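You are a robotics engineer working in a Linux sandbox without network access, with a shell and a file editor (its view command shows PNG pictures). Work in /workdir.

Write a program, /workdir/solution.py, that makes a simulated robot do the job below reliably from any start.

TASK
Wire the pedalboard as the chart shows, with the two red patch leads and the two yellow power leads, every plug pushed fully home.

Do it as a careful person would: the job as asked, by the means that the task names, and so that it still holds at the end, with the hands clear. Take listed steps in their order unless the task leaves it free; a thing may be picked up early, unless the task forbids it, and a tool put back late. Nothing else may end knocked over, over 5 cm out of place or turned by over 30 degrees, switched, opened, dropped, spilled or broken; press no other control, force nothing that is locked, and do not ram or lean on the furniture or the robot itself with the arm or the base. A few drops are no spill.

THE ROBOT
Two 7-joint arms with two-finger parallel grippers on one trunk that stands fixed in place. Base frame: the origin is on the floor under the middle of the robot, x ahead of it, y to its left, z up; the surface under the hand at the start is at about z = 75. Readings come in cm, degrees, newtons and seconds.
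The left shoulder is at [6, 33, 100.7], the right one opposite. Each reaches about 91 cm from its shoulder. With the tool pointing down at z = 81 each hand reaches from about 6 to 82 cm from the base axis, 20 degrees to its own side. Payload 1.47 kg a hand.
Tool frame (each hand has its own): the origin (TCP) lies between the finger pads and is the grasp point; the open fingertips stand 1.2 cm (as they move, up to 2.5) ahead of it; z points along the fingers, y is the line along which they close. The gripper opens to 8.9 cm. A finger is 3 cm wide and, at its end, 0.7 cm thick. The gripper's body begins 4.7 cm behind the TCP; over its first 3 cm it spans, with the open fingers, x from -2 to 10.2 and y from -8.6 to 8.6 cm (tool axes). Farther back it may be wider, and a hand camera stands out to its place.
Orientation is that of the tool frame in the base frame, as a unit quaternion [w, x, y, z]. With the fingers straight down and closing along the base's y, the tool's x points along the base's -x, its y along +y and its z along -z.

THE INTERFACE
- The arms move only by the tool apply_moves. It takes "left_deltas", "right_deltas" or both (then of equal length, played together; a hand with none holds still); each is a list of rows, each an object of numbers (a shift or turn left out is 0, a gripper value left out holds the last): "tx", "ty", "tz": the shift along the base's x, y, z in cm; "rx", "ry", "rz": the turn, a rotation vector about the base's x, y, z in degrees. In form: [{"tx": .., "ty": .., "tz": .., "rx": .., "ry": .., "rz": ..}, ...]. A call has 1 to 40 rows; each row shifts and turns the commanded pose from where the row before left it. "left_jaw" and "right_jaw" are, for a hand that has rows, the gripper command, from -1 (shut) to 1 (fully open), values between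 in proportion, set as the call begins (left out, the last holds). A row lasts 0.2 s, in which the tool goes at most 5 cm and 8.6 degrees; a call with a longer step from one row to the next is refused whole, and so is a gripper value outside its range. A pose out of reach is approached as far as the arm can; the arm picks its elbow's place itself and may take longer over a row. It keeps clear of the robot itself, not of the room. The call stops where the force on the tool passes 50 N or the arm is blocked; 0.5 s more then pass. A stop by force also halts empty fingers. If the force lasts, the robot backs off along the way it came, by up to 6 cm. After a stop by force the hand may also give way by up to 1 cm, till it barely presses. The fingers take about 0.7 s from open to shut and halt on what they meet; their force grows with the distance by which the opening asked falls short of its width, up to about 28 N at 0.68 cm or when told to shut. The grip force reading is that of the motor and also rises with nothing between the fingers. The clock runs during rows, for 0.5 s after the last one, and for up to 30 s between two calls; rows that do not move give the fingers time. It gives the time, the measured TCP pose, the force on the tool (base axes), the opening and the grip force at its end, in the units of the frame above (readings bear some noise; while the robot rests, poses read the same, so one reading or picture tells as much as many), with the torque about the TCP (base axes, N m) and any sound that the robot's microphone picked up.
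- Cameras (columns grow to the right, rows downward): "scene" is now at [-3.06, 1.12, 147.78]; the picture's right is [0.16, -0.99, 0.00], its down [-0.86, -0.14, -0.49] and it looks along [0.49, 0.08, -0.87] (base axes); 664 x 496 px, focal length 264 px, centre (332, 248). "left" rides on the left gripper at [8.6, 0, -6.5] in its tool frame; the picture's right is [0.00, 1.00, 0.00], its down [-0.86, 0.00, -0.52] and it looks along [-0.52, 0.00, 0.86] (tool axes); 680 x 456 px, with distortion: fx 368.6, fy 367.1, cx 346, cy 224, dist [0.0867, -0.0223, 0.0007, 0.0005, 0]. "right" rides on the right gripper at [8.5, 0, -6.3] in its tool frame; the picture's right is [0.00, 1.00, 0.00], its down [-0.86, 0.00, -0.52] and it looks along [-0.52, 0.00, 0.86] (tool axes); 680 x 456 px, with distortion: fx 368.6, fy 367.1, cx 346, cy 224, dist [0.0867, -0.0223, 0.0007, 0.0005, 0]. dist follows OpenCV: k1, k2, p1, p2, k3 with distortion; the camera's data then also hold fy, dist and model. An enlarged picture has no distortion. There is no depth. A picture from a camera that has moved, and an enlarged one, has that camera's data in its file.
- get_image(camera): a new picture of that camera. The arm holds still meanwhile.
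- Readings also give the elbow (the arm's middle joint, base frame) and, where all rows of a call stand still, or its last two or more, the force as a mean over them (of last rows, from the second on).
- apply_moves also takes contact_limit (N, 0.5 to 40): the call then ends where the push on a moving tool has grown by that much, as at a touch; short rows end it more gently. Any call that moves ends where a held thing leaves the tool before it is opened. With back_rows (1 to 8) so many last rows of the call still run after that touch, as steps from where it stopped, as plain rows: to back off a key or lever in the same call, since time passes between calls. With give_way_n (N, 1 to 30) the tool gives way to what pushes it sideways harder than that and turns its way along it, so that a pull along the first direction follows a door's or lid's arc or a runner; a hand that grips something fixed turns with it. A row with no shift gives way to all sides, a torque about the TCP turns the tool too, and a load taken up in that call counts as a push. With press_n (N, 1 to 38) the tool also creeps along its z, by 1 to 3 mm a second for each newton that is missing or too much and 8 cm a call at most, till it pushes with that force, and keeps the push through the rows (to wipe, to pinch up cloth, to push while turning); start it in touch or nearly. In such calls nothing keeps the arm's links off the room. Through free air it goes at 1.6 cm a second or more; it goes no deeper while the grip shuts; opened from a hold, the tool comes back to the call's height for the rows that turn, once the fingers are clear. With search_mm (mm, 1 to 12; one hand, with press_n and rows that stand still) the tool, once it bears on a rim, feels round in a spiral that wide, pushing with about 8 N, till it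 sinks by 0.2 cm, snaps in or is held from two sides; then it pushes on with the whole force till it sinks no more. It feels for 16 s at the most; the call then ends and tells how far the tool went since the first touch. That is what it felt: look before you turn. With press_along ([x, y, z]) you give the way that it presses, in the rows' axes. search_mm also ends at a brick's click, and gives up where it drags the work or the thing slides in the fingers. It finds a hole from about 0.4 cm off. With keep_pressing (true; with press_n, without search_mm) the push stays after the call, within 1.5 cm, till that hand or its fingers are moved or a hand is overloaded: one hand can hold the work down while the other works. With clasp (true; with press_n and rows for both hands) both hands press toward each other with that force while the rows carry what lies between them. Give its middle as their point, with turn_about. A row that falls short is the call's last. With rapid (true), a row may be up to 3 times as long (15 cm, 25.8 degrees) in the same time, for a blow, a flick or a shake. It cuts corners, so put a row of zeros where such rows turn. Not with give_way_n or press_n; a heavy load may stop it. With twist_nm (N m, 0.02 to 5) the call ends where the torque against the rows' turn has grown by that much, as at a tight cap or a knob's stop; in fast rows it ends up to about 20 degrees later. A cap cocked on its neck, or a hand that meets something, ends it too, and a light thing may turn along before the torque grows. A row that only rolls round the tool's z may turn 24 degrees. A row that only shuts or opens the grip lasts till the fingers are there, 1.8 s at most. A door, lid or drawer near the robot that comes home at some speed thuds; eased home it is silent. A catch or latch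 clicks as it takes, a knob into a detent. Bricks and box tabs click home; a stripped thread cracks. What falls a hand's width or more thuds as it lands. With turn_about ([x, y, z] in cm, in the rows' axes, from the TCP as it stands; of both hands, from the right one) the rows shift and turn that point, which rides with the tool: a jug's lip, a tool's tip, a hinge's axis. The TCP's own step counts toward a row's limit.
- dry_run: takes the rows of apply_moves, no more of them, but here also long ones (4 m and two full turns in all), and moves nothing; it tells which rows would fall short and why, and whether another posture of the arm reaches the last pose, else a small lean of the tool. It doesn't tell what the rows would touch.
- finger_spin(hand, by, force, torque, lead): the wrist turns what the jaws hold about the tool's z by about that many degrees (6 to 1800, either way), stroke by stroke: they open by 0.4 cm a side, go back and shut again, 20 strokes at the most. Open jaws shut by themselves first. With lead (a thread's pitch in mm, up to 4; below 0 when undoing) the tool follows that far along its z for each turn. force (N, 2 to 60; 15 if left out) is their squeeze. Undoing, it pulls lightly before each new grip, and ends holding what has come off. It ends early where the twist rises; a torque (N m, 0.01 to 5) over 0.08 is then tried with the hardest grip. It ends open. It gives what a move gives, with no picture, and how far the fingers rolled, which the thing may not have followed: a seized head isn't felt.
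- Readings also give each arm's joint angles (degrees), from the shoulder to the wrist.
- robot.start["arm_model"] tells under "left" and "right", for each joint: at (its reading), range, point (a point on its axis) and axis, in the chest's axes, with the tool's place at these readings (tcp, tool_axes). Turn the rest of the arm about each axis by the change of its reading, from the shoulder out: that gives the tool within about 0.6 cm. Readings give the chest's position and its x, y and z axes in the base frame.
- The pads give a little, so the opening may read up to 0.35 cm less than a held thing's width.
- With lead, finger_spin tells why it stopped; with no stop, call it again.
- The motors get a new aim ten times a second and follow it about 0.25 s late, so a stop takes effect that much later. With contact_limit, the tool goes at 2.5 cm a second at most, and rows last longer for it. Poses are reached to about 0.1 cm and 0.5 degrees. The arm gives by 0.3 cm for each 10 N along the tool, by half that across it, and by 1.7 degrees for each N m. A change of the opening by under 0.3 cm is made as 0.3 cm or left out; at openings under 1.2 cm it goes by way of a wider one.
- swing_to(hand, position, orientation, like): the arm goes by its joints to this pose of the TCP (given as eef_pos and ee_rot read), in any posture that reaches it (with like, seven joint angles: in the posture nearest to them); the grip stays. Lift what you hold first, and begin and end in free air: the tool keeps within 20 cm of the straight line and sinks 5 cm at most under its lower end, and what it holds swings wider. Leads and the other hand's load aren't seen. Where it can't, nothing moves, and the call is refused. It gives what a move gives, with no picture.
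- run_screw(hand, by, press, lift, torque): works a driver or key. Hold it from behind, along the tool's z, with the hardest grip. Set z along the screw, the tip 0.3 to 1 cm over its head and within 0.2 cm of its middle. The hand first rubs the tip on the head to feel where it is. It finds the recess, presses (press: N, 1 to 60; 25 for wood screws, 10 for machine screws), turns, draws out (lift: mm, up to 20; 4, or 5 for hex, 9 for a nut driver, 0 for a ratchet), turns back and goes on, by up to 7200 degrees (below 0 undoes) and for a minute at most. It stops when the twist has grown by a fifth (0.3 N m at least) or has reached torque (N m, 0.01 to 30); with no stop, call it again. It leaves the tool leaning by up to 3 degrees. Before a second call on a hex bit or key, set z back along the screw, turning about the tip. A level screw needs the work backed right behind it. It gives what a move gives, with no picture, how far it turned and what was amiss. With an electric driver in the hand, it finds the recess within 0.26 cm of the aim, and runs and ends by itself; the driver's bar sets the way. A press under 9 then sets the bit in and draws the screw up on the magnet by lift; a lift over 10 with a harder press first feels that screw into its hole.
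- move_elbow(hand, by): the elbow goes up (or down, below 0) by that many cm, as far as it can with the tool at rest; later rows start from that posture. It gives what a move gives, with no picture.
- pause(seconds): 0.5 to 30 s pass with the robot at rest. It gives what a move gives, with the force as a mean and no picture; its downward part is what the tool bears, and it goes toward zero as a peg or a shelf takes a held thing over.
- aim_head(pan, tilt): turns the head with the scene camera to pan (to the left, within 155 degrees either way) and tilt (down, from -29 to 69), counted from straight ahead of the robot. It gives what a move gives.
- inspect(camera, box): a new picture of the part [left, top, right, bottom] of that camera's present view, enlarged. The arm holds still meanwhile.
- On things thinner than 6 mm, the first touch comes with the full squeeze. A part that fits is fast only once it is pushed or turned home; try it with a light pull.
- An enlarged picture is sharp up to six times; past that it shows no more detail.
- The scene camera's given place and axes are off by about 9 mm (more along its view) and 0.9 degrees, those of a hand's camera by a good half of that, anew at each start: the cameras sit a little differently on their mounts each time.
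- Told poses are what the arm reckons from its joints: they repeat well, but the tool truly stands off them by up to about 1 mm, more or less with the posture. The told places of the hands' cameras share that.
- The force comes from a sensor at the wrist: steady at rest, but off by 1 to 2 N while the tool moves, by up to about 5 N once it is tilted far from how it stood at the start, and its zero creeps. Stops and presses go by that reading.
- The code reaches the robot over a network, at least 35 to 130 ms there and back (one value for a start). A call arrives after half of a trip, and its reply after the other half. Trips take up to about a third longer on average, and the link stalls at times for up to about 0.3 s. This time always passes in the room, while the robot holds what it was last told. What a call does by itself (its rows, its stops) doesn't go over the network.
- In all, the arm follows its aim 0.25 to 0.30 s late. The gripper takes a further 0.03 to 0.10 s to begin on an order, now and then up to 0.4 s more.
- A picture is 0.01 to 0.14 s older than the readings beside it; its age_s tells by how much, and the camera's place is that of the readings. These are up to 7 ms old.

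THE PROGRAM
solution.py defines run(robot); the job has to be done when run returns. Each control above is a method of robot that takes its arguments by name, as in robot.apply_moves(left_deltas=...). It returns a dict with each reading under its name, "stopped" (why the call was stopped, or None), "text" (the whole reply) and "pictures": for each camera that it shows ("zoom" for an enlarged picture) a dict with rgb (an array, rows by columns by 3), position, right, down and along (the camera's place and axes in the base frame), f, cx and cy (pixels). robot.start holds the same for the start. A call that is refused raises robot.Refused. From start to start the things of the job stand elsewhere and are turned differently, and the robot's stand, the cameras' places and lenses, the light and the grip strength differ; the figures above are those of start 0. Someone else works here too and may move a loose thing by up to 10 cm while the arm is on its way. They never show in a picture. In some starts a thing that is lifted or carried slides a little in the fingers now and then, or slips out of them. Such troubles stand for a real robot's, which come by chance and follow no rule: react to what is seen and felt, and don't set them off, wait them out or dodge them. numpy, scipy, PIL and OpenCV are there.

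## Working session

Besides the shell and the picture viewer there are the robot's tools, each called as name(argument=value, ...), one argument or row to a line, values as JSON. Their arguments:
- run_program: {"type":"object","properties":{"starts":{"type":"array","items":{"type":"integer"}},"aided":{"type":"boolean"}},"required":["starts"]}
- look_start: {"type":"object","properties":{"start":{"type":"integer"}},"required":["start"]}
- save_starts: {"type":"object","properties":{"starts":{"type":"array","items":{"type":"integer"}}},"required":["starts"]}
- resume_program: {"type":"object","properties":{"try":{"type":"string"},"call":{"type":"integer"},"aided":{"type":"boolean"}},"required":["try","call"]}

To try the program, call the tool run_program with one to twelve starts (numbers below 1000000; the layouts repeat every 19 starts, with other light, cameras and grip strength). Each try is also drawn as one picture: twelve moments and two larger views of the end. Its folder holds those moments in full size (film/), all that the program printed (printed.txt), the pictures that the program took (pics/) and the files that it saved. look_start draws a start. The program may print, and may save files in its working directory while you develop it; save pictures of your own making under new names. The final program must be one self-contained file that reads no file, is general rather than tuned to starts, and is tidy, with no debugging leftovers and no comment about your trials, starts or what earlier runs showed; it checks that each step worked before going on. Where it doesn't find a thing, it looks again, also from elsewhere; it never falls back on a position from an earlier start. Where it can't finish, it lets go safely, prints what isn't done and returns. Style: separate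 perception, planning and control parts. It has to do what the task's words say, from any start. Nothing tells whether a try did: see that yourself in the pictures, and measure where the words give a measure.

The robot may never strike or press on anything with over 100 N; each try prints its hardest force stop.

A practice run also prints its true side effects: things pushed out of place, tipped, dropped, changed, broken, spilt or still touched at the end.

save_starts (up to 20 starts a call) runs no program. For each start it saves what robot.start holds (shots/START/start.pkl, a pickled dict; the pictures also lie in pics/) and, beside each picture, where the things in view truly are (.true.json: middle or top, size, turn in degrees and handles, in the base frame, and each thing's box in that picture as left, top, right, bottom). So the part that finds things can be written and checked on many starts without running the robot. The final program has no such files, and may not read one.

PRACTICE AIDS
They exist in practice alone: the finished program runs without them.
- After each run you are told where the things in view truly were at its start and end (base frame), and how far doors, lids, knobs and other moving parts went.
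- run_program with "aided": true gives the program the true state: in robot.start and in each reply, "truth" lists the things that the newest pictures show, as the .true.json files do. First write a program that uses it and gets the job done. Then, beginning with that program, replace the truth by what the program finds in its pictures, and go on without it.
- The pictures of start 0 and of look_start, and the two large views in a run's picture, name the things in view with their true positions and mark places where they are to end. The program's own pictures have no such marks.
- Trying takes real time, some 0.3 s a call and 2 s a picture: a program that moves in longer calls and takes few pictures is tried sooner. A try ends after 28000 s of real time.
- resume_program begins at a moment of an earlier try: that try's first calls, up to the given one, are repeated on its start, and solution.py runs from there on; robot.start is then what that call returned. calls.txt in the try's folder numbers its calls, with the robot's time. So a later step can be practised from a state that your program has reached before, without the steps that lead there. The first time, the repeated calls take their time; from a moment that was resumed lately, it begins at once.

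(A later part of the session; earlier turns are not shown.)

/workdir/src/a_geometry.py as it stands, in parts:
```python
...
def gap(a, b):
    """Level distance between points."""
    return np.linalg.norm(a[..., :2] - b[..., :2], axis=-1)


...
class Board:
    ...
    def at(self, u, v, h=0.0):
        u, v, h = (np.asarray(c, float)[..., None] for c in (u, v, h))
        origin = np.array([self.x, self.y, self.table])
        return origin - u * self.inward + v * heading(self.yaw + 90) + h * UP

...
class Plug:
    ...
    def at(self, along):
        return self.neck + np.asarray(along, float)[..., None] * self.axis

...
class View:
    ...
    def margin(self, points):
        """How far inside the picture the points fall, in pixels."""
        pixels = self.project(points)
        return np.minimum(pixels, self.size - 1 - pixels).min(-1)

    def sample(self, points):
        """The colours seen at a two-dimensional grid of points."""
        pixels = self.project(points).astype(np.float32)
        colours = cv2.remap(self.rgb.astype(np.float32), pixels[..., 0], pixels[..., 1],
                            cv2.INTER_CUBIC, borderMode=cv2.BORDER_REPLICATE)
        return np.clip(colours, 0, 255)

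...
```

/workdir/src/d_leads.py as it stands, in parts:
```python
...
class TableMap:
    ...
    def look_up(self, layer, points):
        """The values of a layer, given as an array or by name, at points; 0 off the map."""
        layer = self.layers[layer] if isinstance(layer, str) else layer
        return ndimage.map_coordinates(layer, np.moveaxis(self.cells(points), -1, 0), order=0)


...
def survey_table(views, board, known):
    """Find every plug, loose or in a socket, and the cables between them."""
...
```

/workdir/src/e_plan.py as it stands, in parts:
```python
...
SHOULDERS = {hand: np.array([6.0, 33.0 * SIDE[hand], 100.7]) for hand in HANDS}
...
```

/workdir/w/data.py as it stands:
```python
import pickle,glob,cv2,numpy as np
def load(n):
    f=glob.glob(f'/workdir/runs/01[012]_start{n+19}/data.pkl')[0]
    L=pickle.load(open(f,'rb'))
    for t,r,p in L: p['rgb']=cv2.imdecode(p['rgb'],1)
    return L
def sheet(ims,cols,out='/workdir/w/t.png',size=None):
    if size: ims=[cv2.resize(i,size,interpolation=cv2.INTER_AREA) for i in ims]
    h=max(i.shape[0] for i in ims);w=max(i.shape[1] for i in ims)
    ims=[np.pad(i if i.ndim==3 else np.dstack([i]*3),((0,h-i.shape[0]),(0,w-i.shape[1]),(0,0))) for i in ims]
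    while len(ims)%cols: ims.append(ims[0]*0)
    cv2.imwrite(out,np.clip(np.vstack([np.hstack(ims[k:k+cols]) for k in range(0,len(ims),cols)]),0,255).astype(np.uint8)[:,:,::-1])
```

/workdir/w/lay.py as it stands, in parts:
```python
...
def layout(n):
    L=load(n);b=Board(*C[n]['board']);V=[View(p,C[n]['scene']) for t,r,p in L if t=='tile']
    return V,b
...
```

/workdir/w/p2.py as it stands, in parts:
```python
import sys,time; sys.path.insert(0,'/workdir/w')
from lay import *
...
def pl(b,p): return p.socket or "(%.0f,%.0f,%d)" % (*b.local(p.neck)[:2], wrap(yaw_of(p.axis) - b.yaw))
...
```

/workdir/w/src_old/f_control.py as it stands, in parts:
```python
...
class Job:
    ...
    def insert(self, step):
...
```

View /workdir/runs/018_start105/film.png

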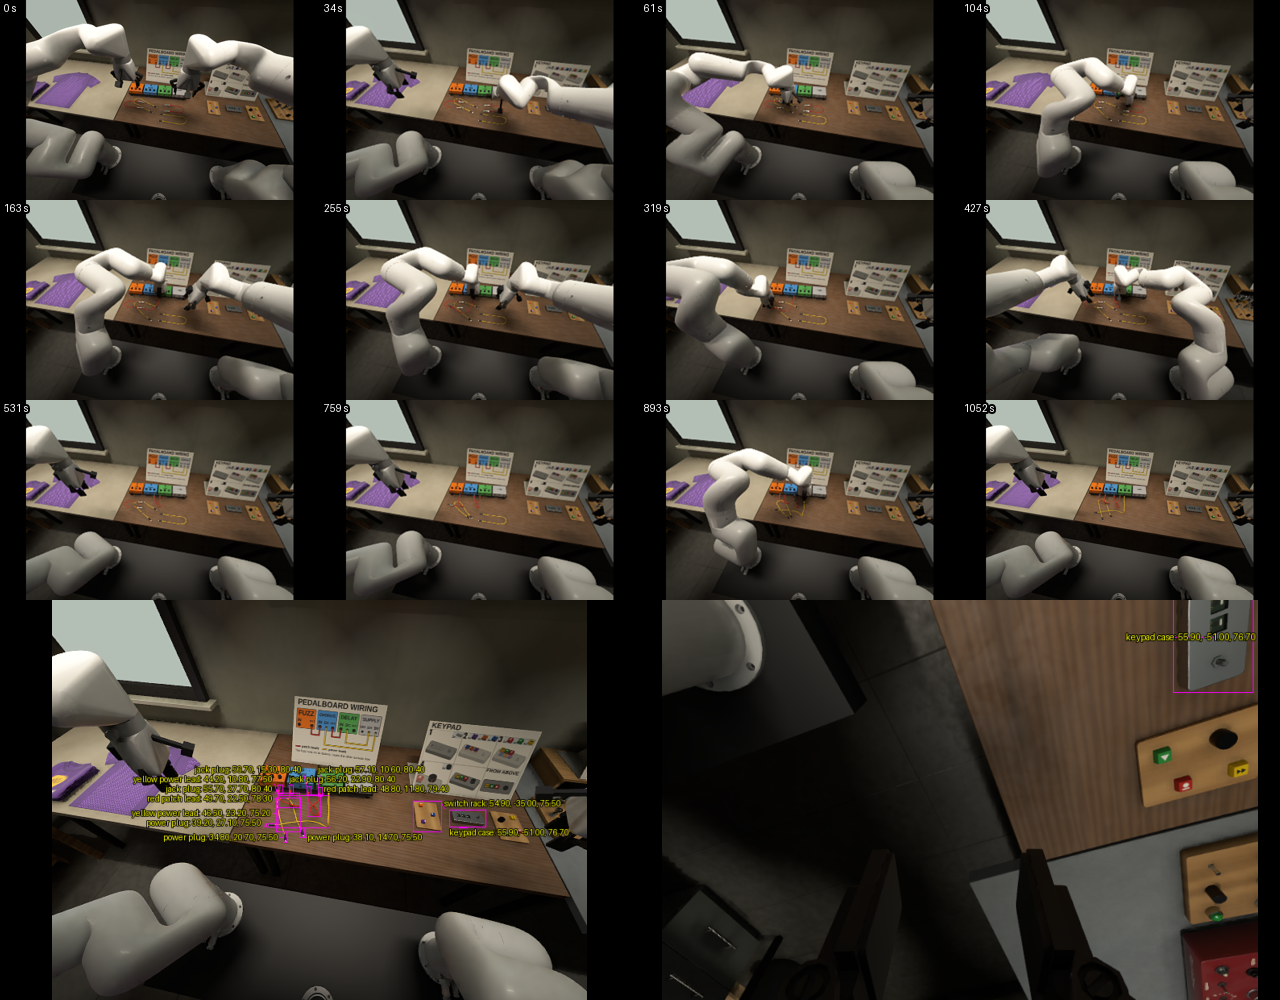

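```bash
cd /workdir && cat w/lay.py; cat > w/p3.py <<'EOF'
import sys; sys.path.insert(0,'/workdir/w')
from p2 import *
ims=[]
for n in range(19):
    V,b=layout(n);s=survey_table(V,b,[])
    t=s.table;edge=[t.look_up(t.inland,b.at(18.,v)[None])[0]+18 for v in (-20,0,20)]
    print(n,'b %.0f %.0f %.0f'%(b.x,b.y,b.yaw),'L->dDC %.0f R->12V %.0f'%(gap(b.at(1,-6.2),SHOULDERS['left']),gap(b.at(1,-18.6),SHOULDERS['right'])),'edge',np.round(edge),
      [l.kind.colour[0]+'-'.join(pl(b,p) for p in l.plugs) for l in s.leads])
    im=V[0].sample(t.points);best=V[0].margin(t.points)
    for v in V[1:]:
        m=v.margin(t.points);im[m>best]=v.sample(t.points)[m>best];best=np.maximum(best,m)
    im=np.clip(im*95/np.median(im),0,255).astype(np.uint8)[:,::-1];im=cv2.resize(im,None,fx=.44,fy=.44,interpolation=cv2.INTER_AREA);cv2.putText(im,str(n),(4,20),0,.7,(255,255,255),2);ims.append(im)
from data import sheet
sheet(ims,4)
EOF
python3 w/p3.py
```

```text
import sys,time; sys.path.insert(0,'/workdir/w')
from data import *
for f in ('a_geometry','b_board','c_chart','d_leads'): exec(open(f'/workdir/src/{f}.py').read())
C=pickle.load(open('/workdir/w/cal19.pkl','rb'))
def layout(n):
    L=load(n);b=Board(*C[n]['board']);V=[View(p,C[n]['scene']) for t,r,p in L if t=='tile']
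    return V,b
def plan_view(V,b,step=.16):
    u,v=np.arange(-3,30,step),np.arange(40,-38,-step);P=b.at(u[:,None],v[None],.45)
    im=np.zeros(P.shape,np.float32);best=np.zeros(P.shape[:2])
    for x in V:
        m=x.margin(P);c=x.sample(P);c*=105/max(np.median(c[m>0]),40);im[m>best]=c[m>best];best=np.maximum(best,m)
    return np.clip(im,0,255).astype(np.uint8),lambda u,v:(int((40-v)/step),int((u+3)/step))
if __name__=='__main__':
  ims=[]
  for n in range(19):
    if n not in C: continue
    V,b=layout(n);im,px=plan_view(V,b)
    for v0,c in ((14.8,1),(10,1),(2.4,-1),(-2.4,-1)): cv2.line(im,px(12.2,v0+c*12.3),px(10.3,v0+c*18),(0,255,255),1)
    cv2.putText(im,str(n),(5,25),0,.9,(255,255,255),2);ims.append(im)
  sheet(ims,4)
0 b 46 -8 4 L->dDC 62 R->12V 41 edge [28. 26. 25.] ['r(10,14,-92)-(4,14,-91)', 'r(11,-5,74)-(6,-7,76)', 'y(16,6,91)-(22,6,91)', 'y(14,23,-87)-(19,22,-88)']
1 b 58 -8 -1 L->dDC 69 R->12V 51 edge [28. 28. 29.] ['r(10,-15,115)-(5,-13,113)', 'r(10,14,-101)-(4,13,-102)', 'y(22,-6,89)-(16,-6,88)', 'y(10,-2,-96)-(4,-2,-96)']
2 b 48 -3 1 L->dDC 58 R->12V 43 edge [28. 28. 28.] ['r(10,-14,106)-(5,-13,106)', 'r(5,5,-104)-(11,7,-104)', 'y(24,1,88)-(18,1,89)', 'y(19,-6,-96)-(25,-6,-96)']
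3 b 52 14 1 L->dDC 52 R->12V 54 edge [28. 28. 27.] ['r(9,15,-103)-(3,14,-102)', 'r(12,-17,72)-(6,-19,73)', 'y(21,2,-78)-(15,4,-79)', 'y(11,3,73)-(5,1,73)']
4 b 50 -1 -4 L->dDC 59 R->12V 44 edge [25. 26. 27.] ['r(4,-11,95)-(10,-12,96)', 'r(12,15,-83)-(6,16,-83)', 'y(11,4,89)-(5,4,90)', 'y(21,6,-83)-(15,7,-82)']
5 b 47 -8 -1 L->dDC 62 R->12V 40 edge [27. 27. 27.] ['r(13,14,-83)-(7,15,-83)', 'r(11,-11,70)-(5,-13,69)', 'y(16,-4,116)-(21,-6,114)', 'y(24,11,-87)-(18,11,-87)']
6 b 46 -1 0 L->dDC 56 R->12V 41 edge [27. 27. 26.] ['r(10,7,-96)-(4,7,-96)', 'r(9,-19,108)-(4,-17,108)', 'y(21,10,-125)-(16,7,-126)', 'y(23,-1,75)-(18,-2,76)']
7 b 46 10 -5 L->dDC 48 R->12V 45 edge [25. 26. 28.] ['r(6,12,-100)-(12,13,-99)', 'r(10,-12,104)-(4,-10,104)', 'y(22,4,-98)-(16,3,-99)', 'y(16,-11,75)-(22,-10,76)']
8 b 47 10 1 L->dDC 50 R->12V 47 edge [28. 28. 27.] ['r(11,-20,91)-(5,-20,91)', 'r(9,17,-98)-(3,16,-98)', 'y(21,13,-115)-(16,11,-116)', 'y(21,-7,88)-(15,-7,88)']
9 b 59 -3 -1 L->dDC 67 R->12V 53 edge [24. 25. 25.] ['r(3,-2,94)-(9,-3,95)', 'r(9,15,-98)-(3,15,-94)', 'y(16,-14,112)-(10,-12,112)', 'y(20,16,-65)-(15,19,-65)']
10 b 57 13 4 L->dDC 56 R->12V 58 edge [28. 27. 26.] ['r(13,-12,93)-(7,-11,92)', 'r(12,16,-93)-(6,16,-92)', 'y(14,4,-119)-(9,2,-118)', 'y(22,-6,90)-(16,-6,91)']
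11 b 52 -10 6 L->dDC 67 R->12V 47 edge [29. 27. 25.] ['r(11,13,-100)-(5,12,-101)', 'r(12,-4,76)-(7,-6,76)', 'y(13,20,-117)-(18,22,-116)', 'y(22,3,57)-(17,-0,58)']
12 b 59 9 1 L->dDC 60 R->12V 58 edge [25. 25. 24.] ['r(10,15,-89)-(3,15,-87)', 'r(4,-9,80)-(10,-8,85)', 'y(8,3,88)-(14,4,87)', 'y(17,18,-61)-(12,21,-62)']
13 b 62 -10 2 L->dDC 74 R->12V 56 edge [28. 28. 27.] ['r(12,-9,72)-(6,-10,73)', 'r(11,18,-68)-(6,20,-66)', 'y(14,3,106)-(8,4,105)', 'y(22,17,-82)-(16,18,-81)']
14 b 61 11 -0 L->dDC 61 R->12V 59 edge [26. 26. 26.] ['r(9,-9,89)-(3,-9,88)', 'r(2,15,-107)-(8,17,-107)', 'y(19,9,-108)-(13,7,-108)', 'y(13,-17,107)-(8,-16,104)']
15 b 56 1 3 L->dDC 62 R->12V 52 edge [26. 26. 25.] ['rdelay OUT-(9,-11,105)', 'r(10,11,-76)-(4,13,-74)', 'y(20,-16,89)-(14,-16,89)', 'y(20,12,-75)-(15,13,-75)']
16 b 57 -9 -2 L->dDC 69 R->12V 50 edge [27. 27. 28.] ['r(11,8,-86)-(5,9,-85)', 'r(11,-15,104)-(5,-13,105)', 'y(24,15,-92)-(18,15,-92)', 'y(11,-5,87)-(17,-4,87)']
17 b 51 -2 -3 L->dDC 60 R->12V 45 edge [26. 27. 28.] ['r(11,-6,90)-(5,-6,90)', 'r(11,16,-87)-(5,16,-87)', 'y(24,8,-84)-(18,9,-85)', 'y(24,-3,100)-(18,-2,99)']
18 b 52 4 2 L->dDC 57 R->12V 49 edge [28. 27. 27.] ['r(9,-5,117)-(4,-2,116)', 'r(3,13,-107)-(9,15,-108)', 'y(16,-14,97)-(22,-14,97)', 'y(21,7,-94)-(15,6,-95)']
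```

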